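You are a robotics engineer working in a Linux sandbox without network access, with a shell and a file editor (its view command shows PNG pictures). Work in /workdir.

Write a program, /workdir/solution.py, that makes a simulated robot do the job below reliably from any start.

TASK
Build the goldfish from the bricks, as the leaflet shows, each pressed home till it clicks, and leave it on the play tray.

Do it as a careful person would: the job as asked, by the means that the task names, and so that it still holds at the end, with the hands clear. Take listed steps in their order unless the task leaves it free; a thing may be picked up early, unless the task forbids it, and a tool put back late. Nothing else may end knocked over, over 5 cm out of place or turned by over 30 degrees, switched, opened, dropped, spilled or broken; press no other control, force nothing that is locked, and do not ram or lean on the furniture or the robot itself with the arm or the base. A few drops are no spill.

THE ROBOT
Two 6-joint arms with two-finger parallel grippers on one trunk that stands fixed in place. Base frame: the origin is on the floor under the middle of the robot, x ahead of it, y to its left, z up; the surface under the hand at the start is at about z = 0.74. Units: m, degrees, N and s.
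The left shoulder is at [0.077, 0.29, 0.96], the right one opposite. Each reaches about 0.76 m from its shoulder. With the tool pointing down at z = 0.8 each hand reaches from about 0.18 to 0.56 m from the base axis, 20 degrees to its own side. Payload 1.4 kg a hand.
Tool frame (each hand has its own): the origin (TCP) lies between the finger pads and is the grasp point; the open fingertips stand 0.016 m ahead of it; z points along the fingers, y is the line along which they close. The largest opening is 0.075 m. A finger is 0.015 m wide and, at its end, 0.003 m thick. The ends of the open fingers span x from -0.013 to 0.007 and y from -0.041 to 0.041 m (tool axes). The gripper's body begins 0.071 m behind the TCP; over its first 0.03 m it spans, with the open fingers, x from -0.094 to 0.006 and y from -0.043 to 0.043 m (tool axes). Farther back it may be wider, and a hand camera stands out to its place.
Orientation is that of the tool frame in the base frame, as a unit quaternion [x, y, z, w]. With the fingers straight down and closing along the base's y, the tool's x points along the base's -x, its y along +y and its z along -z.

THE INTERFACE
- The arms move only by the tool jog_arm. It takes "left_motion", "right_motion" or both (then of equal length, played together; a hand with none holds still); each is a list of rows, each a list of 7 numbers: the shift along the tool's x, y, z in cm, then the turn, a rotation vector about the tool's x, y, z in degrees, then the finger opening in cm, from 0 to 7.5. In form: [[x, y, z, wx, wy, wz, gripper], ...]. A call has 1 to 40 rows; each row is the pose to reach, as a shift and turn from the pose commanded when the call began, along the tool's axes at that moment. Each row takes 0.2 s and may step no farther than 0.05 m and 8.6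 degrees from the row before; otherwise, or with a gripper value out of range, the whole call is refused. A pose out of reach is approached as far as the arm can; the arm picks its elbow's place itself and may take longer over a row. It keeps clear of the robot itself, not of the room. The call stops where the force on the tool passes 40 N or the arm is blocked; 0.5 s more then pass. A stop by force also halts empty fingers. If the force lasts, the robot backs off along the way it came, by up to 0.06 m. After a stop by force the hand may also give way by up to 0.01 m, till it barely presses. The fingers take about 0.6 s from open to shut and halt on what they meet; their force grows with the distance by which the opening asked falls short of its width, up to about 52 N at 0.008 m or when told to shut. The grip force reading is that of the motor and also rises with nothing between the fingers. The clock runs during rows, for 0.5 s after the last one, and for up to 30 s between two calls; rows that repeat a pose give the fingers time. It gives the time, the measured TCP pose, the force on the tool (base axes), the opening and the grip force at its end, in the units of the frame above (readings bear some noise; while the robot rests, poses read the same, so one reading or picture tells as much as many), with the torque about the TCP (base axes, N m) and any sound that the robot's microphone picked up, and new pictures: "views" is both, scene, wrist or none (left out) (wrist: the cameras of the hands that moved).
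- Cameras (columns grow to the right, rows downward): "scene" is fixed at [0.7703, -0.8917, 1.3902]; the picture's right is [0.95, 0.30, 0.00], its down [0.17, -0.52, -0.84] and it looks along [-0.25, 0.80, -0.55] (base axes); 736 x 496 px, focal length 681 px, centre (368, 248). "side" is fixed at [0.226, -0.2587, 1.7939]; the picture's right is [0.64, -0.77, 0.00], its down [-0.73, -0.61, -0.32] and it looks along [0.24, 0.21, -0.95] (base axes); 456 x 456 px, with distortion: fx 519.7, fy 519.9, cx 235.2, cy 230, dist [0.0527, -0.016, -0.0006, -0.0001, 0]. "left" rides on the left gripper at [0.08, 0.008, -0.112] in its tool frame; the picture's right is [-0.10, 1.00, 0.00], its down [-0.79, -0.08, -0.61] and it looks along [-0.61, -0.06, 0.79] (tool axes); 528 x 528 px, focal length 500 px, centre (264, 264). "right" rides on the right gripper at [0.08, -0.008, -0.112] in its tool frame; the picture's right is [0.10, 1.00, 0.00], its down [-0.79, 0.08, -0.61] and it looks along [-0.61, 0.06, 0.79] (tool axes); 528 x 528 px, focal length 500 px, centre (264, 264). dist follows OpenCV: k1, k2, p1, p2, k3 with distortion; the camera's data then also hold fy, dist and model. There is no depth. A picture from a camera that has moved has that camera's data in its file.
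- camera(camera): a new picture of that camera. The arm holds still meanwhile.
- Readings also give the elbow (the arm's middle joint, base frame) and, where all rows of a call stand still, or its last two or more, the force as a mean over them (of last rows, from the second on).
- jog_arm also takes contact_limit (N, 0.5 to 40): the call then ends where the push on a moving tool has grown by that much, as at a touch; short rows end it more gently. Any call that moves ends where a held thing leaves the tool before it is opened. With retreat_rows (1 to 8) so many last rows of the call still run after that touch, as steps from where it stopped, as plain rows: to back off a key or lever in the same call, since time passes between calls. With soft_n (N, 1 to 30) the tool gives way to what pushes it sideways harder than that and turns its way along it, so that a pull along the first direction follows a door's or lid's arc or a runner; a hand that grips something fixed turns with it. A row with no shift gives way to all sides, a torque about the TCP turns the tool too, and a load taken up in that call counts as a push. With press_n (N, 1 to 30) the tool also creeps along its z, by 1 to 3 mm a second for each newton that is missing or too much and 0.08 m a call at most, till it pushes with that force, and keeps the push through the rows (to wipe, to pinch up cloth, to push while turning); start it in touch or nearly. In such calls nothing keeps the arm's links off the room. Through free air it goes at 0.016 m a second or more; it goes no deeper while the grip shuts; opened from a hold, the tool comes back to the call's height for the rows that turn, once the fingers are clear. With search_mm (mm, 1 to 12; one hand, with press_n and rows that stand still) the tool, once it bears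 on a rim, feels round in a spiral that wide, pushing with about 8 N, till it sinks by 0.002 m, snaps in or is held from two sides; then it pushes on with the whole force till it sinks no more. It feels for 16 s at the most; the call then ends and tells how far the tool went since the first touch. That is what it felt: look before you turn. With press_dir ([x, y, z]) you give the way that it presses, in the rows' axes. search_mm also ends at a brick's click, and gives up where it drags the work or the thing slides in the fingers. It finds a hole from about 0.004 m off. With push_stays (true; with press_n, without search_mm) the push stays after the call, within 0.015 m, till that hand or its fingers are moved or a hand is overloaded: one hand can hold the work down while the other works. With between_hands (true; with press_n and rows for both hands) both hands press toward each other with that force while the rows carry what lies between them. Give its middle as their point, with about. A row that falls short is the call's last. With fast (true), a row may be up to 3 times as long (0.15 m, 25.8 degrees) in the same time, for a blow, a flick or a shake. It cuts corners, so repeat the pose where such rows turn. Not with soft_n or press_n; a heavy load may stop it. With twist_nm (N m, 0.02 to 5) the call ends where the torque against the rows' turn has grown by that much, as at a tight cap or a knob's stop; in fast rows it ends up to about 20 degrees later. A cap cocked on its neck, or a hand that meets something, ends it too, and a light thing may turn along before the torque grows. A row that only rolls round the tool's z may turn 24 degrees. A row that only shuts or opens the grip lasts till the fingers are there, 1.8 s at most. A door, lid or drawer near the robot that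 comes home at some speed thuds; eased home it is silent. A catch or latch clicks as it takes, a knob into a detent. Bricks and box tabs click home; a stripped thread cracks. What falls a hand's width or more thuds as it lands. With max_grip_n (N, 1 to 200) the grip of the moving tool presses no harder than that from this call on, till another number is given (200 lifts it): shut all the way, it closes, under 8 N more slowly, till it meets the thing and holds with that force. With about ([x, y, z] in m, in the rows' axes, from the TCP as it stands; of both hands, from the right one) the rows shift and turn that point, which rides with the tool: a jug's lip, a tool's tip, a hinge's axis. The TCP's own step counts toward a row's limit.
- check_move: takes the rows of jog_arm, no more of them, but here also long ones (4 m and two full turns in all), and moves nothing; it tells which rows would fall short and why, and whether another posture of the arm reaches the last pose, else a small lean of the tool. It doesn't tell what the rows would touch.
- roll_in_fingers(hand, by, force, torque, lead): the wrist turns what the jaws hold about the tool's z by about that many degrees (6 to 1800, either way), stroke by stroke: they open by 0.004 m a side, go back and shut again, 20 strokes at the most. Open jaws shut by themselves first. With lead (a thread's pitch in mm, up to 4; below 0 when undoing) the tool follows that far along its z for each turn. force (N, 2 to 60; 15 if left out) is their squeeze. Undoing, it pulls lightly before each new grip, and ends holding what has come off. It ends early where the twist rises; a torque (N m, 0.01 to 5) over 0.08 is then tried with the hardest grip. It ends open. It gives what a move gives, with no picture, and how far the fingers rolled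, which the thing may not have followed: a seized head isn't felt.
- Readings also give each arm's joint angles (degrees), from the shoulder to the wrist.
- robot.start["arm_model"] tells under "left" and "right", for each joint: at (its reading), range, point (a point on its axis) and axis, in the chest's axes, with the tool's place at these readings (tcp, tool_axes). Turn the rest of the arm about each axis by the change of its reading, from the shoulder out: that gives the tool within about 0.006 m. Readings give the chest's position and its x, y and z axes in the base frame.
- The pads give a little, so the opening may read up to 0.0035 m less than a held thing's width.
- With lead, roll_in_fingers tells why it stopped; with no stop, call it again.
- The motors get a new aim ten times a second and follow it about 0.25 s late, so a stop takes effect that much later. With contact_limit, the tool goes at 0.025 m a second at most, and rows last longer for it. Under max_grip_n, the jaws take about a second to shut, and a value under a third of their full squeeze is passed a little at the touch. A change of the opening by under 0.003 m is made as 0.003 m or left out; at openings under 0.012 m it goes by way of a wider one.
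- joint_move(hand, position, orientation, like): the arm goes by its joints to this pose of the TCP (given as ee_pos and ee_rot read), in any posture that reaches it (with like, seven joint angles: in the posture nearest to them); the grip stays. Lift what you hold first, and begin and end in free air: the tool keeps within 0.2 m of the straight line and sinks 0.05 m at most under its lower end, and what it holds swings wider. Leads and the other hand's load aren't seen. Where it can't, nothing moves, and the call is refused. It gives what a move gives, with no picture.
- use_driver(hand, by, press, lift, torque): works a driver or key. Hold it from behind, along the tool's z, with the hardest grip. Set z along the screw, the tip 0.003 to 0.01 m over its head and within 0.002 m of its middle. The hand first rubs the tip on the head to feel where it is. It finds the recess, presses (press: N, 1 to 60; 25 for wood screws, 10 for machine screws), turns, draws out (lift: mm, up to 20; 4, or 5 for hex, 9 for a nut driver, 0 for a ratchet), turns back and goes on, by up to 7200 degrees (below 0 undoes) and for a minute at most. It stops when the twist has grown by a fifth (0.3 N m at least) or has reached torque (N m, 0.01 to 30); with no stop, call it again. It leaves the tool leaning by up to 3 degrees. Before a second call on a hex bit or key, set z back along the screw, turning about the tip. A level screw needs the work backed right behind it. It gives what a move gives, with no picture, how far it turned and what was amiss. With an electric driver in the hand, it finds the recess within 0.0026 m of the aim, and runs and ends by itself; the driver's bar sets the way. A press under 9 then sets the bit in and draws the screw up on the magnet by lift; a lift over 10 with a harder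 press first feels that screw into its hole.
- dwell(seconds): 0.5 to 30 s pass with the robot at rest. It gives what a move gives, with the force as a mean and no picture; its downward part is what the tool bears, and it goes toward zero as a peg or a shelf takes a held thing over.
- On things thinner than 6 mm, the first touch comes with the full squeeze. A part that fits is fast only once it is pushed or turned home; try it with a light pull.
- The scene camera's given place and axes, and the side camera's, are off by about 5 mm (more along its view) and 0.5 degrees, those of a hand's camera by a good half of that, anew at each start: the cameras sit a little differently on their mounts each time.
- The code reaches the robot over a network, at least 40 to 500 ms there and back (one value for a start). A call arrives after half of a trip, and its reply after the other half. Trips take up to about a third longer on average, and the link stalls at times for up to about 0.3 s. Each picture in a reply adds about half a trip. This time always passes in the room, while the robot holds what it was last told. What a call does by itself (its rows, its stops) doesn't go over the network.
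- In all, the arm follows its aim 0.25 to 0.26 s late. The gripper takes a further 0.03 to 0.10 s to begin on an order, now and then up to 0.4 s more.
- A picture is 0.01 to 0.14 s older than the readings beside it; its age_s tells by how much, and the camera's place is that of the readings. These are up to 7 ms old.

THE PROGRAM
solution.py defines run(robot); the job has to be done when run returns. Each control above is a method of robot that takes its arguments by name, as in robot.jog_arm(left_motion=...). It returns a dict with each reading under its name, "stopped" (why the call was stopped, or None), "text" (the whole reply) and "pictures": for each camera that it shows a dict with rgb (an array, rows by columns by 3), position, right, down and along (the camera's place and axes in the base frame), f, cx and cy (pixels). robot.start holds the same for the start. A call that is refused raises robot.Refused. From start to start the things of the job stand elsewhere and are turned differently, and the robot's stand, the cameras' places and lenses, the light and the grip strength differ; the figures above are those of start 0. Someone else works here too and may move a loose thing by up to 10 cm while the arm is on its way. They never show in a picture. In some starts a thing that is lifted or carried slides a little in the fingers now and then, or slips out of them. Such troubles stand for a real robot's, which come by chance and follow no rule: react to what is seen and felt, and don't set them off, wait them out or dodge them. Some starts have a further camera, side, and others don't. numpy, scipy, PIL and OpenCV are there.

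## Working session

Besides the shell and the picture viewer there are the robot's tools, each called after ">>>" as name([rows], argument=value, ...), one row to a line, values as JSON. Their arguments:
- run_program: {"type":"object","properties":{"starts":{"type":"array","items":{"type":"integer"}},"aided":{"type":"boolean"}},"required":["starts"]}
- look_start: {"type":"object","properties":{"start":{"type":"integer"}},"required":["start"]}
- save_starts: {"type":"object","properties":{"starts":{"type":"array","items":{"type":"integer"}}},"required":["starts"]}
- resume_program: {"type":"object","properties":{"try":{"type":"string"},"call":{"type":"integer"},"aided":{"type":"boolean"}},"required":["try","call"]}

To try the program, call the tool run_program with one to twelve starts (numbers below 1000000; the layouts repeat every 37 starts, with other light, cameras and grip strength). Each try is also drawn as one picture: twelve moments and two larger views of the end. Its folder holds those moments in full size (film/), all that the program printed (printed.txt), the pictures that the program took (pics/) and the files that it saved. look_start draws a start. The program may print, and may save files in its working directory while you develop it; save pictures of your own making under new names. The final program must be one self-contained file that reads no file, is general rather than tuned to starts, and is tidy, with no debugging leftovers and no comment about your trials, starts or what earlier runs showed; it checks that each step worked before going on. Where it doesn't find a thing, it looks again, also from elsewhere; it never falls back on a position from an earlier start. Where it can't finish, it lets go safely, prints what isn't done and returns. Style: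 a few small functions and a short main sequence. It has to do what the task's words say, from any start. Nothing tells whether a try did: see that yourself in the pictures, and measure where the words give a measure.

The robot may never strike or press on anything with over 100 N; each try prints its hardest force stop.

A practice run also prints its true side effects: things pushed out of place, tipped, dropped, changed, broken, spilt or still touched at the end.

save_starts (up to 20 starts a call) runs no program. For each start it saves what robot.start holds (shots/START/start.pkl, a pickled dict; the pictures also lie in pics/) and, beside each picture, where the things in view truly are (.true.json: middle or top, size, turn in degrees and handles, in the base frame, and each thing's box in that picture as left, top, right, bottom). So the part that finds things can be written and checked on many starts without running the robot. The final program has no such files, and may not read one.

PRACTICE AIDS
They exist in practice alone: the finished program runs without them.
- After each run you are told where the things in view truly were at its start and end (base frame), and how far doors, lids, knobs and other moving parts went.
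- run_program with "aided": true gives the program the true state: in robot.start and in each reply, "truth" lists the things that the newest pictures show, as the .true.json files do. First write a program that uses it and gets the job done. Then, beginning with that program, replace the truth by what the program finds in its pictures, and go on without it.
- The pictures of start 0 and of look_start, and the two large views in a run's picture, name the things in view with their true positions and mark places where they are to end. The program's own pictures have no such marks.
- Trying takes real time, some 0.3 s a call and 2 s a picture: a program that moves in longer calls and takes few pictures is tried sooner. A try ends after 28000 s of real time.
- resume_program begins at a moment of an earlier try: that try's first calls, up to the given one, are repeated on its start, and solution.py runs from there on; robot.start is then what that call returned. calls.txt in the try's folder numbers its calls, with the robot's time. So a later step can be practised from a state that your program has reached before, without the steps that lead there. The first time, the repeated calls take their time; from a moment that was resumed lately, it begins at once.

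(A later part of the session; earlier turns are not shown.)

```bash
cd /workdir; cat src/b_vision.py; cat src/b2_find.py
```

```text
# ---------------------------------------------------------------- fitting outlines to pictures

# A finger's rim in tool axes, y counted outward from its inner face: up the flared side, over the tip, down its back.
FINGER = np.array([(-28.5, 0.5, -10), (-6.6, 0.1, 15.9), (4.8, 0.1, 16), (5.5, 2.6, 16),
                   (5.7, 7.45, -11.4), (6.2, 14.7, -30)]) / 1000
FINGER_ROOT = np.array([(6.5, 30, -56), (-67, 30, -56), (-67, 0, -56), (6.5, 0, -56)]) / 1000
GRIPPER_ROW = 400
LOOSE, HELD = [0.01] * 3 + [0.1] * 3, [0.003] * 3 + [0.04] * 3
ACROSS_SIGHT = [0.003, 0.003, 0.00002, 0.0005, 0.0005, 0.04]


def merit_of(hit):
    return hit[1]


def finger(points, opening, side):
    return (points + (0, opening / 2, 0)) * (1, side, 1)


def camera_pose(picture):
    axes = np.stack([picture['right'], picture['down'], picture['along']], 1)
    return frame(Rotation.from_matrix(axes).as_matrix(), picture['position'])


def sample(image, pixels):
    pixels = pixels.astype(np.float32)
    return cv2.remap(image, pixels[..., 0], pixels[..., 1], cv2.INTER_LINEAR)


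class View:
    """A picture with its camera's pose, its colour gradients and the part of it that isn't covered."""

    def __init__(self, picture, pose=None):
        self.rgb, self.focal = np.ascontiguousarray(picture['rgb']), picture['f']
        self.centre = np.array([picture['cx'], picture['cy']]) - 0.5
        self.pose = camera_pose(picture) if pose is None else pose
        light = cv2.GaussianBlur(np.log(self.rgb.astype(np.float32) + 20), (0, 0), 0.9)
        self.gx, self.gy = cv2.Sobel(light, -1, 1, 0, scale=1 / 8), cv2.Sobel(light, -1, 0, 1, scale=1 / 8)
        self.free = np.zeros(self.rgb.shape[:2], np.uint8)
        self.free[4:-4, 4:-4] = 1
        self.slants = None

    def pixels(self, points):
        """Where points given in the camera's axes show."""
        return points[..., :2] / np.maximum(points[..., 2:], 0.01) * self.focal + self.centre

    def show(self, points):
        return self.pixels(apply(inv(self.pose), points))

    def grounded(self, pose):
        """The pose moved along the line of sight till it lies flat on the tray."""
        ray = (pose - self.pose)[:3, 3]
        return on_table(frame(pos=ray * (TRAY_TOP - pose[2, 3]) / ray[2]) @ pose)

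    def cover_hand(self, mount, opening):
        self.free[GRIPPER_ROW:] = 0
        for side in (1, -1):
            for piece in (FINGER[:5], np.r_[FINGER[[0, 4, 5]], FINGER_ROOT]):
                corners = self.pixels(apply(inv(mount), finger(piece, opening, side)))
                hull = cv2.convexHull(np.round(corners).astype(np.int32))
                cv2.fillConvexPoly(self.free, hull, 0)
                cv2.polylines(self.free, [hull], True, 0, 7)

    def edge_maps(self):
        """For eight directions, how clearly an edge facing that way runs through each pixel."""
        if self.slants is None:
            maps = []
            for angle in np.arange(8, dtype=np.float32) * np.float32(np.pi / 8):
                c, s = np.cos(angle), np.sin(angle)
                clear = (norm(self.gx * c + self.gy * s, axis=2) - norm(self.gx * s - self.gy * c, axis=2)).clip(0)
                maps.append(np.where(self.free, cv2.GaussianBlur(clear / (clear + 0.03), (0, 0), 1.2), 0.1))
            self.slants = np.array(maps, np.float32)
        return self.slants


def visible_edges(view, parts, pose, others=()):
    """Edge points of the parts, in the axes of `pose`, that neither they nor the others hide."""
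    eye, edges = apply(inv(pose), view.pose[:3, 3]), []
    for shape, place in parts:
        own = shape.outline(apply(inv(place), eye))
        edges.append(np.hstack([apply(place, own[:, :3]), own[:, 3:] @ place[:3, :3].T]))
    edges = np.vstack(edges)
    edges = edges[sample(view.free, view.show(apply(pose, edges[:, :3]))[None])[0] > 0]
    screens = [(shape, inv(place), -0.0002) for shape, place in parts]
    for shape, into, grow in screens + [(shape, inv(place) @ pose, 0.001) for shape, place in others]:
        edges = edges[~shape.hides(apply(into, edges[:, :3]), apply(into, eye), grow)]
    return edges


def project(view, edges, pose):
    into = inv(view.pose) @ pose
    points = apply(into, edges[:, :3])
    pixels = view.pixels(points)
    along = view.pixels(points + 1e-4 * edges[:, 3:] @ into[:3, :3].T) - pixels
    return points, pixels, along[:, ::-1] * (1, -1) / (norm(along, axis=1)[:, None] + 1e-12)


def nearest_edges(view, pixels, normals, spread):
    """How far along each normal the picture has a like edge, and how well that one agrees."""
    offsets = np.arange(-np.ceil(2.5 * spread) - 1, np.ceil(2.5 * spread) + 1.01, 0.5)
    spots = pixels[:, None] + offsets[:, None] * normals[:, None]
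    gx, gy = sample(view.gx, spots), sample(view.gy, spots)
    nx, ny = normals.astype(np.float32).T[:, :, None, None]
    across, along = norm(gx * nx + gy * ny, axis=2), norm(gx * ny - gy * nx, axis=2)
    clear = (across - along).clip(0)[:, 1:-1]
    peak = (across[:, 1:-1] >= across[:, :-2]) & (across[:, 1:-1] > across[:, 2:])
    merit = peak * clear / (clear + 0.05) * np.exp(-0.5 * (offsets[1:-1] / spread) ** 2)
    rows, best = np.arange(len(pixels)), merit.argmax(1)
    a, b, c = (across[rows, best + k] for k in range(3))
    return offsets[best + 1] + 0.25 * np.clip((a - c) / (a - 2 * b + c - 1e-9), -1, 1), merit[rows, best]


def snap(view, edges_at, pose, doubt, prior=None, spreads=(3, 3, 2, 2, 1.5, 1.5, 1, 1, 1, 1)):
    """Pulls a pose onto the picture's edges. `doubt`: how far it may be from the prior (m, rad; own axes)."""
    prior, stiffness = pose if prior is None else prior, np.diag(np.asarray(doubt, float) ** -2)
    for count, spread in enumerate(spreads):
        if count % 4 == 0:
            edges = edges_at(pose)
        if len(edges) < 20:
            return pose, 0.0
        points, pixels, normals = project(view, edges, pose)
        shift, weight = nearest_edges(view, pixels, normals, spread)
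        pull = np.c_[normals, -(normals * points[:, :2]).sum(1) / points[:, 2]] * view.focal / points[:, 2:]
        pull = pull @ view.pose[:3, :3].T @ pose[:3, :3]
        rates = np.c_[pull, np.cross(edges[:, :3], pull)]
        pose = pose @ twist(np.linalg.solve((rates.T * weight) @ rates + stiffness,
                                            (rates.T * weight) @ shift - stiffness @ untwist(inv(prior) @ pose)))
    return pose, float(weight.mean())


def slide(view, edges, pose, reach):
    """The pose shifted across the picture by up to `reach` pixels to where its edges agree best."""
    if len(edges) < 20:
        return pose, 0.0
    points, pixels, normals = project(view, edges[::len(edges) // 700 + 1], pose)
    maps = np.pad(view.edge_maps(), ((0, 0), (reach, reach), (reach, reach)), constant_values=0.1)
    slants = np.round(np.arctan2(normals[:, 1], normals[:, 0]) / np.pi * 8).astype(int) % 8
    size, total = 2 * reach + 1, 0
    for (x, y), slant in zip(np.round(pixels).astype(int).clip(0, np.array(view.free.shape[::-1]) - 1), slants):
        total = total + maps[slant, y:y + size, x:x + size]
    y, x = np.unravel_index(total.argmax(), total.shape)
    shift = view.pose[:3, :2] @ (x - reach, y - reach) * points[:, 2].mean() / view.focal
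    return frame(pos=shift) @ pose, float(total[y, x]) / len(pixels)


def fit(view, parts, pose, doubt, others=(), reach=0, yaws=(0,), depths=(1,)):
    """The pose of a group of bricks near the given one, and how well the picture agrees (0 to 1)."""
    def edges_at(place):
        return visible_edges(view, parts, place, others)

    start = pose
    if reach:
        eye = view.pose[:3, 3]
        guesses = [frame(pos=(pose[:3, 3] - eye) * (depth - 1)) @ pose @ flat(0, 0, 0, yaw)
                   for yaw in yaws for depth in depths]
        start = max((slide(view, edges_at(guess), guess, reach) for guess in guesses), key=merit_of)[0]
    return snap(view, edges_at, start, doubt, prior=pose)


def alone(shape):
    return [(shape, np.eye(4))]


def calibrate(view, tool, opening):
    """The camera's true place on the hand, from where the fingers show in its picture."""
    rims = [finger(FINGER, opening, side) for side in (1, -1)]
    edges = np.vstack([segment(a, b, 0.001) for rim in rims for a, b in zip(rim, rim[1:])])
    guesses = [frame(pos=view.pose[:3, 2] * depth) @ tool for depth in np.arange(-3, 4) * 0.003]
    start = max((slide(view, edges, guess, 30) for guess in guesses), key=merit_of)[0]
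    seen, merit = snap(view, lambda _: edges, start, [0.003] * 3 + [0.004] * 3, prior=tool)
    return inv(seen) @ view.pose, merit


# ---------------------------------------------------------------- finding things

# Range of hue and least saturation, with the tray taken as neutral grey.
HUES = {'red': (-15, 12, 0.4), 'orange': (12, 32, 0.48), 'yellow': (32, 55, 0.58), 'green': (95, 165, 0.25),
        'light blue': (175, 212, 0.2), 'blue': (212, 245, 0.3)}
PATCHY = ('white', 'black')  # Shade or glare makes parts of these look like the tray.
TRAY_CORNERS = np.array([(1, 1, 0), (-1, 1, 0), (-1, -1, 0), (1, -1, 0)]) * (*TRAY_HALF, 0)


class Brick:
    """A loose brick, with how surely it was recognised."""

    def __init__(self, shape, pose, score=1.0):
        self.shape, self.pose, self.score = shape, pose, score


def from_above(view):
    """The picture as a camera straight over the table would show things that lie on it."""
    size, height, focal = np.array([400, 240]), 10.0, 2500.0
    pose = frame(np.array([[0, 1, 0], [1, 0, 0], [0, 0, -1]]), (0.5, 0, TRAY_TOP + height))
    corners = apply(flat(0.5, 0, TRAY_TOP), TRAY_CORNERS)
    wanted = apply(inv(pose), corners)[:, :2] / height * focal + size / 2 - 0.5
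    warp = cv2.getPerspectiveTransform(np.float32(view.show(corners)), np.float32(wanted))
    rgb = cv2.warpPerspective(cv2.GaussianBlur(view.rgb, (0, 0), 0.7), warp, size, borderMode=cv2.BORDER_REPLICATE)
    above = View({'rgb': rgb, 'f': focal, 'cx': size[0] / 2, 'cy': size[1] / 2}, pose)
    above.free = cv2.warpPerspective(view.free, warp, size)
    return above


def find_tray(view):
    """The tray's pose, its y axis pointing away from the robot, and how clearly its rim shows."""
    above = from_above(view)
    rim = np.vstack([segment(a, b, 0.008) for a, b in zip(TRAY_CORNERS, np.roll(TRAY_CORNERS, 1, 0))])
    hits = (slide(above, rim, flat(0.5, 0, TRAY_TOP, yaw), 80) for yaw in np.arange(-150, -30, 1.0))
    return max(hits, key=merit_of)


def silhouette(view, points, grow=0):
    mask, hull = np.zeros_like(view.free), cv2.convexHull(np.round(view.show(points)).astype(np.int32))
    cv2.fillConvexPoly(mask, hull, 1)
    return cv2.polylines(mask, [hull], True, 1, 2 * grow + 1)


def colour_masks(view, tray):
    """For each brick colour, the pixels that have it."""
    rgb = cv2.GaussianBlur(view.rgb, (0, 0), 1)
    grid = np.mgrid[-0.9:0.9:60j, -0.85:0.85:25j, 0:1].reshape(3, -1).T * (*TRAY_HALF, 0)
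    spots = view.show(apply(tray, grid))[None]
    shades = sample(rgb, spots)[sample(view.free, spots) > 0] + 1.0
    shades = shades[shades.max(1) < 1.6 * shades.min(1)]
    grey = np.median(shades, 0) if len(shades) > 10 else np.array([155, 143, 131])
    hue, saturation, value = cv2.split(cv2.cvtColor((rgb / grey).astype(np.float32), cv2.COLOR_RGB2HSV))
    hue = (hue + 60) % 360 - 60
    masks = {name: (low < hue) & (hue <= high) & (saturation > least) for name, (low, high, least) in HUES.items()}
    neutral = ((saturation < 0.2) & (view.free > 0)).astype(np.float32)
    window = (int(30 / max(view.pose[2, 3] - TRAY_TOP, 0.1)),) * 2
    around = cv2.blur(value * neutral, window) / (cv2.blur(neutral, window) + 1e-6)
    masks['white'] = (saturation < 0.17) & (value > 1.17 * around)
    masks['black'] = (saturation < 0.4) & (value < 0.58 * around)
    masks = {name: cv2.morphologyEx(np.uint8(mask) & view.free, cv2.MORPH_OPEN, np.ones((3, 3)))
             for name, mask in masks.items()}
    return {name: cv2.morphologyEx(mask, cv2.MORPH_CLOSE, np.ones((7, 7) if name in PATCHY else (3, 3)))
            for name, mask in masks.items()}


def overlays(view, blob, shape, rotations):
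    """For each rotation, the brick's pose on the tray that covers the blob best, and the share of it explained."""
    left, top, width, height = cv2.boundingRect(blob)
    eye, pad = view.pose[:3, 3], max(width, height, 100) // 2
    field = np.pad(blob[top:top + height, left:left + width], pad)
    field = np.float32(np.where(field, 1, -0.1 if shape.colour in PATCHY else -1))
    field *= np.pad(view.free, pad)[top:top + len(field), left:left + field.shape[1]]

    def under(pixel, rotation):
        ray = view.pose[:3, :3] @ np.r_[(pixel - view.centre) / view.focal, 1]
        level = TRAY_TOP + np.abs(rotation[2]) @ shape.extent
        return frame(rotation, eye + ray * (level - eye[2]) / min(ray[2], -0.05) - rotation @ shape.middle)

    middle = np.array([left + width / 2, top + height / 2])
    for rotation in rotations:
        corners = view.show(apply(under(middle, rotation), shape.corners))
        size = np.ceil(np.ptp(corners, axis=0)[::-1]).astype(int) + 1
        if (size <= field.shape).all():
            stamp = np.zeros(size, np.float32)
            cv2.fillConvexPoly(stamp, cv2.convexHull(np.round(corners - corners.min(0)).astype(np.int32)), 1)
            _, best, _, spot = cv2.minMaxLoc(cv2.matchTemplate(field, stamp, cv2.TM_CCORR))
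            yield best / blob.sum(), under(middle + spot + (left - pad, top - pad) - corners.min(0), rotation)


def explain(view, blob, shapes, rotations):
    """The brick that a blob of colour most likely is, or None."""
    guesses = [(share, shape, pose) for shape in shapes for share, pose in overlays(view, blob, shape, rotations(shape))]
    reach = 16 if shapes[0].colour in PATCHY else 6
    guesses = sorted((guess for guess in guesses if guess[0] > 0.15), key=lambda guess: -guess[0])
    guesses = [(*slide(view, visible_edges(view, alone(shape), pose), pose, reach), share, shape)
               for share, shape, pose in guesses[:48] if share > guesses[0][0] - 0.3]
    bricks = []
    for pose, _, share, shape in sorted(guesses, key=lambda guess: -guess[1] * (guess[2] + 0.5))[:6]:
        pose, merit = fit(view, alone(shape), pose, [0.004] * 3 + [0.015, 0.015, 0.1])
        bricks.append(Brick(shape, pose, merit * (share + 0.5)))
    return max(bricks, key=lambda brick: brick.score, default=None)


def upright(shape):
    return [turn('z', yaw) for yaw in ([0] if shape is EYE else np.arange(0, shape.period, 3 if shape is BASE else 7.5))]


def detect(view, mask, shapes):
    """The bricks of these shapes that a colour's mask shows."""
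    bricks, blobs = [], [*cv2.findContours(mask, cv2.RETR_EXTERNAL, cv2.CHAIN_APPROX_SIMPLE)[0]]
    while blobs and shapes:
        blob = cv2.drawContours(np.zeros_like(mask), [blobs.pop()], 0, 1, -1)
        cut = (cv2.dilate(blob, np.ones((9, 9))) > view.free).sum() > 25
        brick = explain(view, blob, shapes, upright) if blob.sum() > 60 and not cut else None
        if brick and brick.score > 0.52:
            bricks.append(brick)
            rest = np.uint8(blob > silhouette(view, apply(brick.pose, brick.shape.corners), 4))
            if 0.25 < rest.sum() / blob.sum() < 0.85:
                blobs += cv2.findContours(rest, cv2.RETR_EXTERNAL, cv2.CHAIN_APPROX_SIMPLE)[0]
    return bricks


def likeness(view, masks, parts, pose, others=()):
    """The share of the picture that has the colour which the parts at this pose give it, less the share that hasn't."""
    votes = np.zeros(view.free.shape, np.int8)
    for shape, place in parts:
        covered = silhouette(view, apply(pose @ place, shape.corners)) > 0
        np.copyto(votes, masks[shape.colour].view(np.int8) * 2 - 1 if shape.colour in HUES else 0, where=covered)
    for shape, place in others:
        votes[silhouette(view, apply(place, shape.edges[:, :3])) > 0] = 0
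    return (votes * view.free).mean()


def fit_model(view, masks, parts, pose, others=()):
    """Like `fit`, for the base plate with its bricks. Edges fit about as well a stud farther on, so colours decide."""
    hops = [flat(i * PITCH, j * PITCH, 0) for i, j in product((0, -1, 1), repeat=2)]
    pose, merit = fit(view, parts, pose, LOOSE, others, 30, (-3, 0, 3))
    for _ in range(6):
        hop = max(hops, key=lambda hop: likeness(view, masks, parts, pose @ hop, others))
        if hop is hops[0]:
            break
        pose, merit = fit(view, parts, pose @ hop, LOOSE, others, 6)
    return pose, merit


def find_model(view, tray, parts, others=()):
    """The pose of the base plate with these bricks on it, anywhere near the tray, and how well the picture agrees."""
    masks = colour_masks(view, tray)
    blue = masks['blue'] & silhouette(view, apply(tray, TRAY_CORNERS * (1.2, 1.4, 1)))
    count, labels = cv2.connectedComponents(cv2.dilate(blue, np.ones((15, 15))))
    sizes = np.bincount(labels[blue > 0], minlength=count)
    if sizes.max() < 300:
        return None, 0.0
    points = cv2.findNonZero(blue & (sizes[labels] > 0.2 * sizes.max()))
    blob = cv2.fillConvexPoly(np.zeros_like(blue), cv2.convexHull(points), 1)
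    guesses = sorted(overlays(view, blob, BASE, upright(BASE)), key=lambda guess: -guess[0])[:2]
    hits = [fit_model(view, masks, parts, pose, others) for _, guess in guesses for pose in spins(BASE, guess)[:len(parts)]]
    return max(hits, key=lambda hit: hit[1] * likeness(view, masks, parts, hit[0], others), default=(None, 0.0))
```

```bash
cd /workdir; cat src/c_arm.py; cat src/d_plan.py
```

```text
# ---------------------------------------------------------------- the arms

HANDS = ('left', 'right')
ROOT = {'left': np.array([0.06, 0.3, 0.96]), 'right': np.array([0.06, -0.3, 0.96])}
UPPER_ARM, FOREARM, WRIST, HAND = 0.264, 0.2522, 0.0741, 0.1662
FINGER_SET, SHOULDER_SET, ELBOW_SET, FINGERTIP = 0.044, 0.02, np.radians(13.76), 0.016
# Joints, in degrees: bearing, shoulder, elbow, wrist pitch, wrist side, roll.
LOWEST, HIGHEST = np.array([-140, -60, 20, -87, -87, -117]), np.array([140, 117, 170, 87, 87, 117])
RESERVE = np.array([10, 10, 17, 6, 15, 12])
STIFFNESS = np.array([80, 75, 75, 10, 10, 10])
LAG = np.array([0.28, 0.65, 0.5, 0.45, 0.6, 0.35])
RUN_UP = np.array([0, 2.2, 0, 2.0, 2.4, 2.0])
WIDEST = 0.075


class Trouble(Exception):
    """A step didn't work out."""


class Stopped(Trouble):
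    """The robot ended a move by itself."""


def forward(hand, joints):
    bearing, shoulder, elbow, pitch, side, roll = np.radians(joints)
    out = np.array([np.cos(bearing), np.sin(bearing), 0])

    def link(angle):
        return np.sin(angle) * out + np.cos(angle) * UP

    total = shoulder + elbow + pitch
    z = np.cos(side) * link(total) + np.sin(side) * np.array([-out[1], out[0], 0])
    x = np.cos(roll) * link(total + np.pi / 2) + np.sin(roll) * np.cross(z, link(total + np.pi / 2))
    wrist = ROOT[hand] + SHOULDER_SET * out + UPPER_ARM * link(shoulder) \
        + FOREARM * link(shoulder + elbow - ELBOW_SET) + WRIST * link(total)
    return frame(np.stack([x, np.cross(z, x), z], 1), wrist + HAND * z + FINGER_SET * x)


def inverse(hand, poses):
    """Joints for one or many tool poses; beyond reach, those of the stretched arm."""
    x, z = poses[..., :3, 0], poses[..., :3, 2]
    wrist = poses[..., :3, 3] - FINGER_SET * x - HAND * z - ROOT[hand]
    bearing = np.arctan2(wrist[..., 1], wrist[..., 0])
    c, s = np.cos(bearing), np.sin(bearing)
    (x_out, x_side, x_up), (z_out, z_side, z_up), (out, _, up) = (
        (v[..., 0] * c + v[..., 1] * s, v[..., 1] * c - v[..., 0] * s, v[..., 2]) for v in (x, z, wrist))
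    total, side = np.arctan2(z_out, z_up) % (2 * np.pi), np.arcsin(np.clip(z_side, -1, 1))
    out, up = out - SHOULDER_SET - WRIST * np.sin(total), up - WRIST * np.cos(total)
    length = np.clip(np.hypot(out, up), 0.05, UPPER_ARM + FOREARM - 1e-6)
    elbow = np.arccos((length ** 2 - UPPER_ARM ** 2 - FOREARM ** 2) / (2 * UPPER_ARM * FOREARM)) + ELBOW_SET
    shoulder = np.arctan2(out, up) - np.arccos((UPPER_ARM ** 2 + length ** 2 - FOREARM ** 2) / (2 * UPPER_ARM * length))
    roll = np.arctan2(x_side / np.cos(side), x_out * np.cos(total) - x_up * np.sin(total))
    return np.degrees(np.stack([bearing, shoulder, elbow, total - shoulder - elbow, side, roll], -1))


def leeway(hand, poses):
    """How far the joints keep from their limits, as a share of what they should keep in reserve."""
    joints = inverse(hand, poses)
    return (np.minimum(joints - LOWEST, HIGHEST - joints) / RESERVE).min(-1)


def jacobian(hand, joints, point):
    """How a point that rides with the tool shifts, and how the tool turns, for each radian of each joint."""
    here, columns = inv(forward(hand, joints)), []
    for step in np.eye(6) * 0.01:
        change = forward(hand, joints + step) @ here
        columns.append(np.r_[apply(change, point) - point, untwist(change)[3:]] / np.radians(0.01))
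    return np.array(columns).T


def pointing(yaw, tilt):
    """Fingers down, the camera looking toward `yaw`, then tilted so that they point that way too."""
    return turn('ZY', [yaw, -tilt]) @ np.diag([-1.0, 1.0, -1.0])


def between(hand, start, end, stride):
    """Even steps in the joints, none of which shifts the tool by much more than `stride`."""
    step = untwist(inv(forward(hand, start)) @ forward(hand, end))
    count = int(max(norm(step[:3]), norm(step[3:]) / 3, np.abs(end - start).max() / 200) / stride) + 1
    return [start + (end - start) * k / count for k in range(1, count + 1)]


class Arm:
    """One arm. Its poses are the readings, turned by the error that its camera has shown against the base plate."""

    def __init__(self, robot, hand):
        self.robot, self.hand, self.reply = robot, hand, robot.start
        self.error, self.mount, self.levelled = np.eye(3), np.eye(4), False
        self.opening, self.load, self.sounds = WIDEST, None, ''
        self.command, self.adrift = self.joints(), False

    def value(self, name):
        return self.reply[f'{self.hand}_{name}']

    def width(self):
        return self.value('grip_width')

    def reading(self):
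        return frame(Rotation.from_quat(self.value('ee_rot')).as_matrix(), self.value('ee_pos'))

    def joints(self):
        return inverse(self.hand, self.reading())

    def correction(self, pose):
        swing = turn('z', inverse(self.hand, pose)[0])
        return swing @ self.error @ swing.T

    def tool(self, joints=None):
        pose = self.reading() if joints is None else forward(self.hand, joints)
        return frame(self.correction(pose) @ pose[:3, :3], pose[:3, 3])

    def joints_for(self, pose):
        return inverse(self.hand, frame(self.correction(pose).T @ pose[:3, :3], pose[:3, 3])).clip(LOWEST, HIGHEST)

    def level(self, pose, yaw=None):
        """Learns from something that lies level but was seen at `pose`; returns where it is then."""
        before, swing = self.tool(), turn('z', self.joints()[0])
        fix = turn('z', yaw_of(pose) if yaw is None else yaw) @ pose[:3, :3].T
        self.error = swing.T @ fix @ swing @ self.error
        return self.tool() @ inv(before) @ pose

    def carried(self):
        return [(self.load.shape, self.tool() @ self.load.pose)] if self.load else []

    def view(self):
        picture = (self.reply.get('pictures') or {}).get(self.hand) \
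            or self.robot.camera(camera=self.hand)['pictures'][self.hand]
        view = View(picture, self.tool() @ self.mount)
        view.cover_hand(self.mount, self.width())
        return view

    def reset(self):
        """In free air: makes the commanded pose, from which all rows count, a known one."""
        self.command, self.adrift = self.joints().clip(LOWEST + 1, HIGHEST - 1), False
        pose = forward(self.hand, self.command)
        self.reply = self.robot.joint_move(hand=self.hand, position=pose[:3, 3].tolist(),
                                           orientation=Rotation.from_matrix(pose[:3, :3]).as_quat().tolist())

    def play(self, path, opening=None, look=False):
        """Commands the joint positions one after another, in as many rows and calls as they need."""
        self.opening = self.opening if opening is None else float(np.clip(opening, 0, WIDEST))
        path = np.clip([self.command, *path], LOWEST, HIGHEST)
        path = [joints for start, end in zip(path, path[1:]) for joints in between(self.hand, start, end, 0.04)]
        while path:
            batch, path, back = path[:40], path[40:], inv(forward(self.hand, self.command))
            steps = [untwist(back @ forward(self.hand, joints)) for joints in batch]
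            rows = [np.r_[step[:3] * 100, np.degrees(step[3:]), self.opening * 100].tolist() for step in steps]
            options = {'views': 'wrist'} if look and not path else {}
            self.reply = self.robot.jog_arm(**{f'{self.hand}_motion': rows}, **options)
            self.command = batch[-1]
            self.sounds += ' '.join(line for line in self.reply['text'].splitlines() if line.startswith('heard'))
            if self.reply['stopped']:
                self.command, self.adrift = self.joints(), True
                raise Stopped(f"the {self.hand} arm was stopped: {self.reply['stopped']}")

    def glide(self, path, opening=None, look=False, stride=0.032):
        """Moves through the joint positions, leading each joint by as much as its friction holds it back."""
        at, lead, rows, commands = self.joints(), np.zeros(6), [], []
        for start, end in zip([at, *path], path):
            steps = [start, *between(self.hand, start, end, stride)]
            rows += [*steps[1:-1], 0.35 * steps[-2] + 0.65 * end, end]
        for joints in rows + rows[-1:]:
            moving = np.abs(joints - at) > 0.15
            lead, at = np.where(moving, LAG * np.sign(joints - at), lead), np.where(moving, joints, at)
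            commands.append(joints + lead)
        self.play(commands, opening, look)

    def move(self, *poses, opening=None, look=False):
        self.glide([self.joints_for(pose) for pose in poses], opening, look, stride=0.014)

    def grip(self, opening, look=False):
        self.play([self.joints()] * 4, opening, look)

    def axes(self):
        """As rows: outward in the plane of the arm, across that plane, and up."""
        return turn('z', self.joints()[0]).T

    def rates(self, point):
        """How a point shifts (m) and the tool turns (degrees) in these axes, for each degree of each joint."""
        shift, spin = np.split(jacobian(self.hand, self.joints(), point), 2)
        return np.vstack([np.radians(self.axes() @ shift), self.axes() @ spin])

    def nudge(self, turns, sides):
        """Turns joints by less than they stick: each backs off to the given side and comes in with a run-up."""
        sides = sides * (turns != 0)
        goal = self.joints() + turns - sides * LAG
        self.play([goal + share * sides * RUN_UP for share in (1, 0.7, 0.3, 0, 0)], look=True)

    def bear(self, point, shift, force):
        """Shifts a point within the plane of the arm and then pushes there; both are given as (outward, up)."""
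        rates, turns = self.rates(point), np.zeros(6)
        turns[1:4] = np.linalg.solve(rates[[0, 2, 4], 1:4], [*shift, 0])
        there = self.joints() + turns
        push = np.degrees(np.degrees(force @ rates[[0, 2]]) / STIFFNESS)
        if shift[1]:
            there += LAG * np.clip(turns / 0.3, -1, 1)
            path = [*np.linspace(self.command, there, 4)[1:], there + push / 2]
        else:
            path = np.linspace(self.command, there + push, 5)[1:-1]
        self.play([*path, there + push, there + push], look=True)

    def press(self, pose, point, force):
        """Holds the tool to a pose while it pushes straight down at a point."""
        goal = self.joints_for(pose) - np.degrees(np.degrees(force * self.rates(point)[2]) / STIFFNESS)
        with suppress(Stopped):
            self.play([*np.linspace(self.command, goal, 5)[1:], goal], look=True)

    def relax(self):
        self.play(np.linspace(self.command, self.joints(), 3)[1:])


# ---------------------------------------------------------------- planning grips

TILTS = (-12, -5, 2, 9, 16, 23, 30, 36, 42)
STEEPEST_FIT = 25


@cache
def hand_points(shut, wide, grow):
    """Points on the gripper's body, its camera and its fingers as they open from `shut` to `wide`."""
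    points = []
    for z in np.r_[16:-14:-3, -14:-60:-7] / 1000:
        flare = np.interp(-z, [-0.016, 0.056], [-0.0066, -0.067])
        thick = np.interp(-z, [-0.016, 0.0114, 0.03, 0.056], [0.0026, 0.0075, 0.0147, 0.03])
        points += [(x, side * y, z) for x in np.linspace(flare - grow, 0.006 + grow, 5)
                   for y in np.linspace(shut / 2 - 0.001, wide / 2 + thick + grow, 3) for side in (1, -1)]
    body = np.mgrid[-0.1:0.014:7j, -0.06:0.06:7j, -0.1:-0.058:2j]
    camera = np.mgrid[0.066:0.112:4j, -0.028:0.028:4j, -0.144:-0.1:4j]
    wrist = np.mgrid[-0.12:0.03:2j, -0.075:0.075:2j, -0.18:0:1j]
    return np.vstack([points, *(grid.reshape(3, -1).T for grid in (body, camera, wrist))])


def clear_of(parts, points, grow=0.0):
    return not any(shape.touches(apply(inv(pose), points), grow) for shape, pose in parts)


class Grip:
    """A way to hold something: the tool's pose in the thing's axes, and how awkward that is."""

    def __init__(self, yaw, tilt, tip, width, cost, play=0.007):
        self.tilt, self.width, self.wide = tilt, width, min(width + 2 * play, WIDEST)
        self.tip = np.array(tip) + 0.006 * abs(np.sin(np.radians(tilt))) * UP
        self.pose = frame(pointing(yaw, tilt), self.tip) @ flat(0, 0, -FINGERTIP)
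        self.cost = cost + ((tilt - 6) / 20) ** 2


@cache
def grips(shape):
    """The ways to take an upright brick by its sides; an eye may be taken by its stud, too."""
    found = []
    for yaw in range(0, 360, 30 if shape.form == 'round' else 90):
        length, width = 2 * shape.extent[:2][::-1 if yaw % 180 else 1]
        by_lip = shape.form == 'slope' and yaw % 180
        heights = {0.0012: 0} if shape.height == PLATE or by_lip else {0.007: 0, 0.011: 0.3}
        for tilt, height, shift in product(TILTS, heights, (0, -0.008, 0.008) if length > 0.04 else (0,)):
            tip = turn('z', yaw) @ (shift, 0, height)
            found.append(Grip(yaw, tilt, tip, width, heights[height] + 0.4 * (width > 0.04) + 2 * bool(by_lip)))
        if shape is EYE:
            found += [Grip(yaw, tilt, (0, 0, shape.height + 0.0002), 2 * STUD_RADIUS, 1 + abs(tilt) / 10, 0.005)
                      for tilt in TILTS if abs(tilt) < 20]
    return found


class Step:
    """One brick of the leaflet: the studs that take it, the way off its neighbours and the grips that fit there."""

    def __init__(self, number):
        self.shape, self.place = LEAFLET[number]
        self.near = near = [(shape, inv(self.place) @ place) for shape, place in alone(BASE) + LEAFLET[:number]]
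        studs = np.vstack([apply(place, np.insert(shape.studs, 2, shape.height, 1)) for shape, place in near])
        self.studs = studs[(np.abs(studs) < (*self.shape.extent[:2], 0.001)).all(1)]
        flanks = self.shape.edges[:, :3] * (1, 1, 0) + PLATE / 2 * UP
        ways = np.array([(1, 0, 0), (-1, 0, 0), (0, 1, 0), (0, -1, 0)])
        level = [(shape, place) for shape, place in near if abs(place[2, 3]) < 0.001]
        self.away = -sum(way * (not clear_of(level, flanks + 0.002 * way)) for way in ways)
        self.grips = [grip for grip in grips(self.shape)
                      if grip.tilt < STEEPEST_FIT and self.suits(grip.pose, grip.width, 0.001)]
        self.tools = np.array([grip.pose for grip in self.grips])
        self.costs = np.array([grip.cost + 60 * norm(grip.tip[:2] - self.studs.mean(0)[:2]) for grip in self.grips])

    def suits(self, tool, width, grow=0.0):
        """Whether the hand, at this pose in the brick's axes, keeps off what is built already."""
        return clear_of(self.near, apply(tool, hand_points(width, width + 0.004, grow)))


def strain(hand, tools):
    """How awkward it is for an arm to work at each tool pose and a little above it; infinite if it can't."""
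    spare = np.minimum(leeway(hand, tools), leeway(hand, raised(tools, 0.025)) + 0.3)
    return np.interp(spare, [0.45, 1, 1.6], [7, 1, 0], left=np.inf)


def cheapest(costs):
    """The indices of the finite costs, the lowest first."""
    order = np.argsort(costs, axis=None)[:np.isfinite(costs).sum()]
    return zip(*np.unravel_index(order, np.shape(costs)))


def direct_costs(step, pose, base):
    """By hand, spin and grip: the cost of taking a brick from `pose` to its seat without changing the grip."""
    sources = spins(step.shape, pose)[:, None] @ step.tools
    return np.array([strain(hand, sources) + strain(hand, base @ step.place @ step.tools) + step.costs
                     for hand in HANDS])


def direct_route(scene, step, brick, pose):
    """Hand, grip and source pose for fitting the brick in one go if it lay at `pose`, or None."""
    for hand, spin, number in cheapest(direct_costs(step, pose, scene.base)):
        grip, source = step.grips[number], spins(step.shape, pose)[spin]
        if scene.room_for(grip, source, brick) and scene.room_for(grip, scene.base @ step.place, brick, model=False):
            return HANDS[hand], grip, source
    return None


def ferry_route(scene, brick, options, target):
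    """Hand, grip and source pose for moving a loose brick to the target, or None."""
    tools, costs = np.array([grip.pose for grip in options]), np.array([grip.cost for grip in options])
    sources = spins(brick.shape, brick.pose)
    costs = [strain(hand, sources[:, None] @ tools) + strain(hand, target @ tools) + costs for hand in HANDS]
    for hand, spin, number in cheapest(np.array(costs)):
        if scene.room_for(options[number], sources[spin], brick) and scene.room_for(options[number], target, brick):
            return HANDS[hand], options[number], sources[spin]
    return None


def detour(scene, step, brick):
    """A route to a free spot from which the brick can be fitted in one go, and the pose for it there."""
    stops = [flat(*spot, TRAY_TOP, yaw_of(scene.base) + yaw) for spot in scene.free_spots(brick)
             for yaw in range(0, brick.shape.period, 30)]
    options = [grip for grip in grips(brick.shape) if norm(grip.tip[:2]) < 0.001 and grip.tip[2] < 0.016]
    tools, costs = np.array([grip.pose for grip in options]), np.array([grip.cost for grip in options])
    fetch = [strain(hand, spins(brick.shape, brick.pose)[:, None] @ tools).min(0) + costs for hand in HANDS]
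    totals = [min((cost + strain(hand, stop @ tools)).min() for hand, cost in zip(HANDS, fetch))
              + direct_costs(step, stop, scene.base).min() + norm(stop[:2, 3] - brick.pose[:2, 3]) for stop in stops]
    for number, in cheapest(np.array(totals)):
        route = ferry_route(scene, brick, options, stops[number])
        if route and direct_route(scene, step, brick, stops[number]):
            return route, stops[number]
    raise Trouble(f"the {brick.shape.name} can't be brought to its seat")


def parking_place(scene, arm):
    """A free pose on the tray at which the arm can set its brick down as it holds it."""
    load, here = arm.load, arm.tool()[:2, 3]
    stops = np.array([flat(*spot, TRAY_TOP, yaw) for spot in scene.free_spots(load) for yaw in range(0, 360, 30)])
    for number, in cheapest(strain(arm.hand, stops @ inv(load.pose)) + 10 * norm(stops[:, :2, 3] - here, axis=1)):
        points = apply(stops[number] @ inv(load.pose), hand_points(arm.width(), arm.width() + 0.014, 0.002))
        if scene.clear(points + 0.004 * UP):
            return stops[number]
    raise Trouble(f"there is no room to set the {load.shape.name} down")


@cache
def plate_grips():
    """The ways to take the base plate by a short run of its studs."""
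    found = []
    for yaw, tilt, (x, y) in product(range(0, 360, 90), TILTS[1:7], BASE.studs):
        if (np.abs((x, y)) + np.abs(turn('z', yaw)[:2, 1]) * PITCH < BASE.extent[:2]).all():
            tip = np.array([x, y, PLATE + 0.0004]) + turn('z', yaw) @ (0.004 * np.clip(tilt / 20, -1, 1), 0, 0)
            found.append(Grip(yaw, tilt, tip, 2 * (PITCH + STUD_RADIUS), 15 * np.hypot(x, y) + abs(tilt) / 15, 0.002))
    return found


def plate_route(scene, target):
    """Hand and grip for sliding the base plate to the target, or None."""
    tools, costs = np.array([grip.pose for grip in plate_grips()]), np.array([grip.cost for grip in plate_grips()])
    bricks = [(shape, pose) for shape, pose in scene.things() if shape is not BASE]
    for hand, number in cheapest(np.array([strain(hand, scene.base @ tools) + strain(hand, target @ tools) + costs
                                           for hand in HANDS])):
        grip = plate_grips()[number]
        if clear_of(bricks, apply(scene.base @ grip.pose, hand_points(grip.width, grip.wide, 0.004))) \
                and scene.room_for(grip, target, model=False):
            return HANDS[hand], grip
    return None


def workload(scene, steps):
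    """A function that tells how much work the steps would be with the base plate at a given pose."""
    lying = [[brick.pose for brick in scene.loose if brick.shape is step.shape] for step in steps]
    fetch = [[np.min([strain(hand, spins(step.shape, pose)[:, None] @ step.tools).min(0) for pose in poses]
                     + [np.full(len(step.grips), 2.5)], axis=0) + step.costs for step, poses in zip(steps, lying)]
             for hand in HANDS]
    tools = np.vstack([step.place @ step.tools for step in steps])
    firsts = np.cumsum([0] + [len(step.grips) for step in steps[:-1]])

    def work(base):
        costs = np.minimum(*(np.hstack(cost) + strain(hand, base @ tools) for hand, cost in zip(HANDS, fetch)))
        return np.minimum.reduceat(costs, firsts).clip(None, 40).sum()
    return work
```

```bash
cd /workdir; cat src/e_scene.py src/f_job.py src/g_handle.py
```

```text
# ---------------------------------------------------------------- what is where

EASEL_LEAN, RIM_HEIGHT = np.tan(np.radians(27)), 0.006


class Scene:
    """The tray, the base plate with what is built on it, and the loose bricks."""

    def __init__(self, tray, base):
        self.tray, self.base, self.built, self.loose, self.merit = tray, base, alone(BASE), [], 0.6

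    def place_model(self, pose):
        """Notes the base plate's pose; a bare plate keeps the end that was meant for the head."""
        poses = spins(BASE, on_table(pose))[:2 if len(self.built) == 1 else 1]
        self.base = max(poses, key=lambda pose: pose[:3, 0] @ self.base[:3, 0])

    def merge(self, seen, wanted):
        """Keeps, of the known and the newly seen bricks, the surest ones that the wanted shapes allow."""
        bricks, self.loose = sorted(self.loose + seen, key=lambda brick: -brick.score), []
        for brick in bricks:
            middle = apply(brick.pose, brick.shape.middle * (1, 1, 0.5))
            if sum(known.shape is brick.shape for known in self.loose) < wanted.count(brick.shape) \
                    and clear_of(self.things(), middle[None], 0.006):
                self.loose.append(brick)

    def within_reach(self, point):
        along, beyond, _ = apply(inv(self.tray), point)
        return abs(along) < TRAY_HALF[0] + 0.12 and -TRAY_HALF[1] - 0.15 < beyond < TRAY_HALF[1] + 0.01

    def things(self, without=None, model=True):
        return [(brick.shape, brick.pose) for brick in self.loose if brick is not without] \
            + [(shape, self.base @ place) for shape, place in self.built if model]

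    def clear(self, points, without=None, model=True, grow=0.0):
        """Whether the points keep off the table, the bricks and the leaflet that leans behind the tray."""
        _, beyond, height = apply(inv(self.tray), points).T
        return height.min() > -0.006 and (beyond - height * EASEL_LEAN).max() < TRAY_HALF[1] + 0.012 \
            and clear_of(self.things(without, model), points, grow)

    def room_for(self, grip, pose, without=None, model=True):
        return self.clear(apply(pose @ grip.pose, hand_points(grip.width, grip.wide, 0.002)), without, model)

    def on_tray(self, points, margin):
        return (np.abs(apply(inv(self.tray), points)[:, :2]) < TRAY_HALF - margin).all()

    def free_spots(self, brick):
        """Places on the tray where the brick could lie, turned any way."""
        radius = norm(brick.shape.extent[:2])
        ends = TRAY_HALF - radius - 0.022
        spots = apply(self.tray, np.mgrid[-1:1:25j, -1:1:9j, 0:1].reshape(3, -1).T * (*ends, 0))
        disc = np.vstack([circle(0, 0, 0.003, share * radius + 0.008, 16)[:, :3] for share in (0, 0.5, 1)])
        return [spot[:2] for spot in spots if clear_of(self.things(brick), spot + disc, 0.003)]

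    def plate_places(self):
        """Poses to which the base plate can slide straight over the tray."""
        rim = BASE.edges[BASE.edges[:, 2] == 0][::4, :3] + 0.003 * UP
        for along, across, yaw in product(np.arange(-6, 7) * 0.02, np.arange(-12, 13) * 0.012, range(-30, 31, 10)):
            shift = self.tray[:3, :2] @ (along, across)
            way = [flat(*self.base[:3, 3] + share * shift, yaw_of(self.base) + share * yaw) for share in (1, 0.75, 0.5)]
            if self.on_tray(apply(way[0], BASE.corners), 0.018) \
                    and clear_of(self.things(model=False), np.vstack([apply(pose, rim) for pose in way]), 0.016):
                yield way[0]


# ---------------------------------------------------------------- moving about and looking around

SURE = 0.42


class Job:
    """The robot's two arms, of which one works at a time, and what they know of the table."""

    def __init__(self, robot):
        self.robot, self.arms = robot, {hand: Arm(robot, hand) for hand in HANDS}
        self.steps = [Step(number) for number in range(len(LEAFLET))]
        self.scene, self.arm, self.chance = None, self.arms['left'], np.random.default_rng(0)

    def left_to_do(self):
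        return self.steps[len(self.scene.built) - 1 if self.scene else 0:]

    def use(self, hand):
        if self.arm.hand != hand:
            travel(self.scene, self.arm, resting(self.arm.hand), look=False)
        self.arm = self.arms[hand]
        return self.arm

    def overview(self):
        return View(self.robot.camera(camera='scene')['pictures']['scene'])


def resting(hand):
    bearing = 50 if hand == 'left' else -50
    return frame(pointing(bearing, 0), ROOT[hand] + turn('z', bearing) @ (0.23, 0, 0))


def travel(scene, arm, goal, opening=None, look=True):
    """Takes the hand up, across and down to the goal, no higher than what stands in the way demands."""
    if arm.adrift:
        arm.reset()
    start, points = arm.tool(), hand_points(0.0, WIDEST, 0.0)
    if arm.load:
        points = np.vstack([points, apply(arm.load.pose, arm.load.shape.edges[::3, :3])])
    for level in np.arange(min(start[2, 3], goal[2, 3]), 1.0, 0.012).tolist() + [1.0]:
        way = [arm.joints_for(raised(pose, max(level - pose[2, 3], 0))) for pose in (start, goal)]
        if all(scene.clear(apply(arm.tool(joints), points), grow=0.011) for joints in between(arm.hand, *way, 0.014)):
            break
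    path = [joints for joints, pose in zip(way, (start, goal)) if level > pose[2, 3] + 0.002]
    arm.glide(path + [arm.joints_for(goal)], opening, look)
    if np.abs(arm.command - arm.joints()).max() > 4:
        arm.adrift = True
        raise Trouble(f"the {arm.hand} arm didn't get where it was sent")


@cache
def lookouts(hand):
    """Tool poses well above the bricks from which the hand's camera sees the table."""
    grid = product(range(-60, 61, 12), (0.16, 0.22, 0.28, 0.34, 0.4, 0.46), (-0.065, -0.015), range(-60, 61, 30),
                   (-15, 0, 15, 30))
    poses = np.array([frame(pointing(bearing + aside, tilt), ROOT[hand] + turn('z', bearing) @ (out, 0, height))
                      for bearing, out, height, aside, tilt in grid])
    return poses[leeway(hand, poses) > 0.8]


def overlook(job, points, weights, hands=HANDS):
    """The view from a lookout, seldom the same, that shows much of the weighted points; also how well it shows each."""
    options = []
    for hand in hands:
        arm, poses = job.arms[hand], lookouts(hand)
        blank, into = View(job.robot.start['pictures'][hand]), inv(poses @ arm.mount)
        blank.cover_hand(arm.mount, arm.width() if arm.load else WIDEST)
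        local = points @ into[:, :3, :3].transpose(0, 2, 1) + into[:, None, :3, 3]
        window = cv2.distanceTransform(blank.free, cv2.DIST_L2, 3)
        margin = sample(window, blank.pixels(local)) * local[..., 2] / blank.focal
        shown = np.interp(margin, [0.006, 0.028], [0, 1]) * np.interp(norm(local, axis=2), [0.34, 0.56], [1, 0])
        worth = shown @ weights * job.chance.uniform(0.85, 1, len(poses)) * (1 if arm is job.arm else 0.7)
        best = next(number for number in np.argsort(-worth)
                    if job.scene.clear(apply(raised(poses[number], -0.03), hand_points(0.0, WIDEST, 0.0))))
        options.append((worth[best], hand, poses[best], shown[best]))
    _, hand, pose, shown = max(options, key=lambda option: option[0])
    travel(job.scene, job.use(hand), pose, None if job.arms[hand].load else WIDEST)
    return job.arm.view(), shown


def locate_model(job, hand):
    """Finds the base plate with this hand's camera, helped by the fixed one, and levels the arm on it."""
    scene, arm = job.scene, job.arms[hand]
    for _ in range(5):
        studs = apply(scene.base, np.insert(BASE.studs, 2, PLATE, 1))
        view, _ = overlook(job, studs, np.ones(len(studs)), [hand])
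        pose, merit = find_model(view, scene.tray, scene.built, arm.carried())
        if merit > SURE:
            known = yaw_of(pose) + wrap(yaw_of(scene.base) - yaw_of(pose), 180)
            unmoved = not arm.levelled and abs(known - yaw_of(pose)) < 7
            scene.place_model(arm.level(pose, known if unmoved else None))
            arm.levelled = True
            return
        view = job.overview()
        pose, merit = find_model(view, scene.tray, scene.built)
        scene.place_model(view.grounded(pose) if merit > 0.25 else scene.base)
    raise Trouble("the base plate isn't to be seen")


def note_bricks(job, view):
    """Adds the loose bricks that a picture shows to what is known."""
    scene, wanted = job.scene, [step.shape for step in job.left_to_do()]
    masks = colour_masks(view, scene.tray)
    for shape, place in scene.built[1:]:
        masks[shape.colour] &= 1 - silhouette(view, apply(scene.base @ place, shape.edges[:, :3]), 10)
    seen = [brick for colour, mask in masks.items()
            for brick in detect(view, mask, [shape for shape in dict.fromkeys(wanted) if shape.colour == colour])]
    scene.merge([brick for brick in seen if scene.within_reach(brick.pose[:3, 3])], wanted)


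def survey(job, shapes, near=None):
    """Looks over the tray and around it, first near a given point, until bricks of these shapes are found."""
    scene = job.scene
    grid = np.mgrid[-0.42:0.42:29j, -0.27:0.12:14j, 0:1].reshape(3, -1).T
    points, weights = apply(scene.tray, grid), np.where((np.abs(grid[:, :2]) < TRAY_HALF).all(1), 1, 0.04)
    if near is not None:
        weights = np.sqrt(weights) * np.exp(-norm((points - near)[:, :2], axis=1) / 0.05)
    for count in range(14):
        view, shown = overlook(job, points, weights)
        note_bricks(job, view)
        weights *= 1 - 0.85 * shown
        sure = [brick.shape for brick in scene.loose if brick.score > 0.7 - 0.012 * count]
        if all(sure.count(shape) >= shapes.count(shape) for shape in shapes):
            return


def prepare(job):
    """Finds the cameras' places on the hands, the tray and the base plate, and levels both arms."""
    for arm in job.arms.values():
        first = calibrate(View(job.robot.start['pictures'][arm.hand]), arm.reading(), arm.width())
        arm.reset()
        arm.glide([arm.joints_for(resting(arm.hand))], WIDEST, look=True)
        second = calibrate(View(arm.reply['pictures'][arm.hand]), arm.reading(), arm.width())
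        arm.mount = max(first, second, key=merit_of)[0]
    for _ in range(4):
        view = job.overview()
        tray, clear = find_tray(view)
        base, merit = find_model(view, tray, alone(BASE))
        if clear > 0.35 and merit > 0.2:
            break
    else:
        raise Trouble("the tray with the base plate isn't to be seen")
    base = view.grounded(base)
    job.scene = Scene(tray, base)
    for hand in HANDS:
        locate_model(job, hand)
    shift = (job.scene.base - base)[:3, 3] * (1, 1, 0)
    job.scene.tray = frame(pos=shift * (norm(shift) < 0.03)) @ tray


# ---------------------------------------------------------------- taking and putting down

def see_brick(scene, view, brick, pose, wide):
    """Where a loose brick lies that is expected near a pose."""
    shape = brick.shape
    search = dict(reach=55, yaws=(-8, -4, 0, 4, 8), depths=(0.96, 1, 1.04)) if wide else dict(reach=20)
    pose, merit = fit(view, alone(shape), pose, [0.01, 0.01, 0.005, 0.03, 0.03, 0.15], **search)
    inside = (silhouette(view, apply(pose, shape.corners)) & view.free) > 0
    share = colour_masks(view, scene.tray)[shape.colour][inside].sum() / max(inside.sum(), 1)
    if merit < 0.36 or (merit < 0.5 and share < (0.1 if shape.colour in PATCHY else 0.6)):
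        raise Trouble(f"the {shape.name} isn't where it was")
    return pose


def see_load(arm, view, others=()):
    """Measures how the held brick sits in the fingers; it may have slid or turned there."""
    load, parts = arm.load, alone(arm.load.shape)
    pose, merit = fit(view, parts, arm.tool() @ load.pose, HELD, others, reach=12)
    if merit < 0.85 * load.score:
        guesses = [arm.tool() @ frame(turn('y', angle)) @ load.pose for angle in range(-24, 25, 8)]
        pose, merit = max([(pose, merit)] + [fit(view, parts, guess, LOOSE, others, 35, depths=(0.96, 1, 1.04))
                                             for guess in guesses], key=merit_of)
    if merit < 0.3 or arm.width() < 0.004:
        raise Trouble(f"the {load.shape.name} isn't seen in the fingers")
    load.pose, load.score = inv(arm.tool()) @ pose, merit
    return pose


def follow_load(arm, view, others):
    """Like `see_load`; but as long as the brick hasn't slid, its distance from the camera and its lean are kept."""
    load, pose = arm.load, arm.tool() @ arm.load.pose
    sight = frame(view.pose[:3, :3], apply(pose, load.shape.height * UP))
    seen, merit = fit(view, [(load.shape, inv(sight) @ pose)], sight, ACROSS_SIGHT, others, reach=8)
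    if merit < 0.88 * load.score or norm((seen - sight)[:3, 3]) > 0.0005:
        return see_load(arm, view, others)
    load.pose, load.score = inv(arm.tool()) @ seen @ inv(sight) @ pose, (merit + load.score) / 2
    return arm.tool() @ load.pose


def see_model(scene, view, others=(), guesses=()):
    """Where the base plate is: near one of the guesses, near its last pose, or anywhere else in the picture."""
    pose, merit, masks = None, 0.0, colour_masks(view, scene.tray)
    for guess in [*guesses, scene.base, None]:
        hit = find_model(view, scene.tray, scene.built, others) if guess is None \
            else fit_model(view, masks, scene.built, guess, others)
        pose, merit = max((pose, merit), hit, key=merit_of)
        if merit > 0.9 * scene.merit:
            break
    if merit < 0.38:
        raise Trouble("the base plate isn't where it was")
    scene.merit = merit
    return pose


def straddle(scene, arm, grip, pose, see, good=lambda tool: True):
    """Brings the open fingers round a thing, again if they don't stand well; returns its pose."""
    travel(scene, arm, raised(pose @ grip.pose, 0.04), grip.wide)
    pose, bias = see(arm.view(), pose, True), np.zeros(3)
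    for attempt in range(6):
        goal = frame(pos=bias) @ squared(pose) @ grip.pose
        arm.move(*[raised(arm.tool(), 0.025)] * (attempt > 0), raised(goal, 0.022), goal, look=True)
        pose = see(arm.view(), pose, False)
        miss = (pose @ grip.pose - arm.tool())[:3, 3]
        slack = 0.0015 + 0.0004 * attempt
        if norm(miss[:2]) < 2 * slack and -slack < miss[2] < 0.004 and (good(inv(pose) @ arm.tool()) or attempt > 3):
            return pose
        bias = np.clip(bias + 0.6 * miss, -0.004, 0.004)
    raise Trouble("the fingers didn't get round the brick")


def take(job, brick, route, good=lambda tool: True):
    """Picks a loose brick up. `good` tells whether a tool pose, in the brick's axes, will do."""
    scene, (hand, grip, source) = job.scene, route
    arm = job.use(hand)
    try:
        brick.pose = straddle(scene, arm, grip, source,
                              lambda view, pose, wide: see_brick(scene, view, brick, pose, wide), good)
    finally:
        scene.loose.remove(brick)
    arm.grip(0)
    if not -0.004 < arm.width() - grip.width < 0.002:
        raise Trouble(f"the {brick.shape.name} wasn't gripped squarely")
    arm.load = Brick(brick.shape, inv(arm.tool()) @ brick.pose, 0.55)
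    arm.glide([arm.joints_for(raised(arm.tool(), 0.03))], look=True)
    see_load(arm, arm.view())
    return arm


def let_go(scene, arm):
    """Opens the fingers as far as there is room and lifts the hand clear."""
    width, tool = arm.width(), arm.tool()
    near = [(shape, pose) for shape, pose in scene.things() if shape is not BASE]
    room = [gap for gap in (0.014, 0.009)
            if clear_of(near, apply(tool, hand_points(width + 0.005, width + gap, 0.0)))]
    arm.load = None
    arm.grip(width + max(room + [0.005]))
    arm.move(raised(arm.tool(), 0.035), look=True)


def put_down(scene, arm, pose):
    """Sets the held brick down on the tray at this pose."""
    travel(scene, arm, raised(pose @ inv(arm.load.pose), 0.03))
    see_load(arm, arm.view())
    arm.move(raised(pose @ inv(arm.load.pose), -0.004))
    brick = Brick(*arm.carried()[0])
    let_go(scene, arm)
    brick.pose = on_table(see_brick(scene, arm.view(), brick, brick.pose, False))
    scene.loose.append(brick)
    return brick


def shift_plate(job):
    """Slides the base plate over the tray if the arms can work on it much better elsewhere."""
    scene, work = job.scene, workload(job.scene, job.left_to_do())
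    turns = 2 if len(scene.built) == 1 else 1
    scene.base = min(spins(BASE, scene.base)[:turns], key=work)
    now = work(scene.base)
    places = sorted(((min(map(work, spins(BASE, pose)[:turns])) + 60 * norm((pose - scene.base)[:2, 3]), pose)
                     for pose in scene.plate_places()), key=lambda place: place[0])
    for cost, target in places[:30]:
        route = cost < now - 4 and plate_route(scene, target)
        if route:
            break
    else:
        return
    arm = job.use(route[0])
    scene.base = straddle(scene, arm, route[1], scene.base, lambda view, pose, _: see_model(scene, view, (), [pose]))
    arm.grip(0)
    held = inv(arm.tool()) @ scene.base
    way = [flat(*(scene.base + share * (target - scene.base))[:3, 3],
                yaw_of(scene.base) + share * wrap(yaw_of(target) - yaw_of(scene.base))) for share in (0, 0.5, 1)]
    arm.move(*[raised(pose, 0.004) @ inv(held) for pose in way], raised(target, -0.003) @ inv(held))
    scene.base = arm.tool() @ held
    arm.grip(arm.width() + 0.005)
    arm.move(raised(arm.tool(), 0.035), look=True)
    scene.base = min(spins(BASE, see_model(scene, arm.view()))[:turns], key=work)
```

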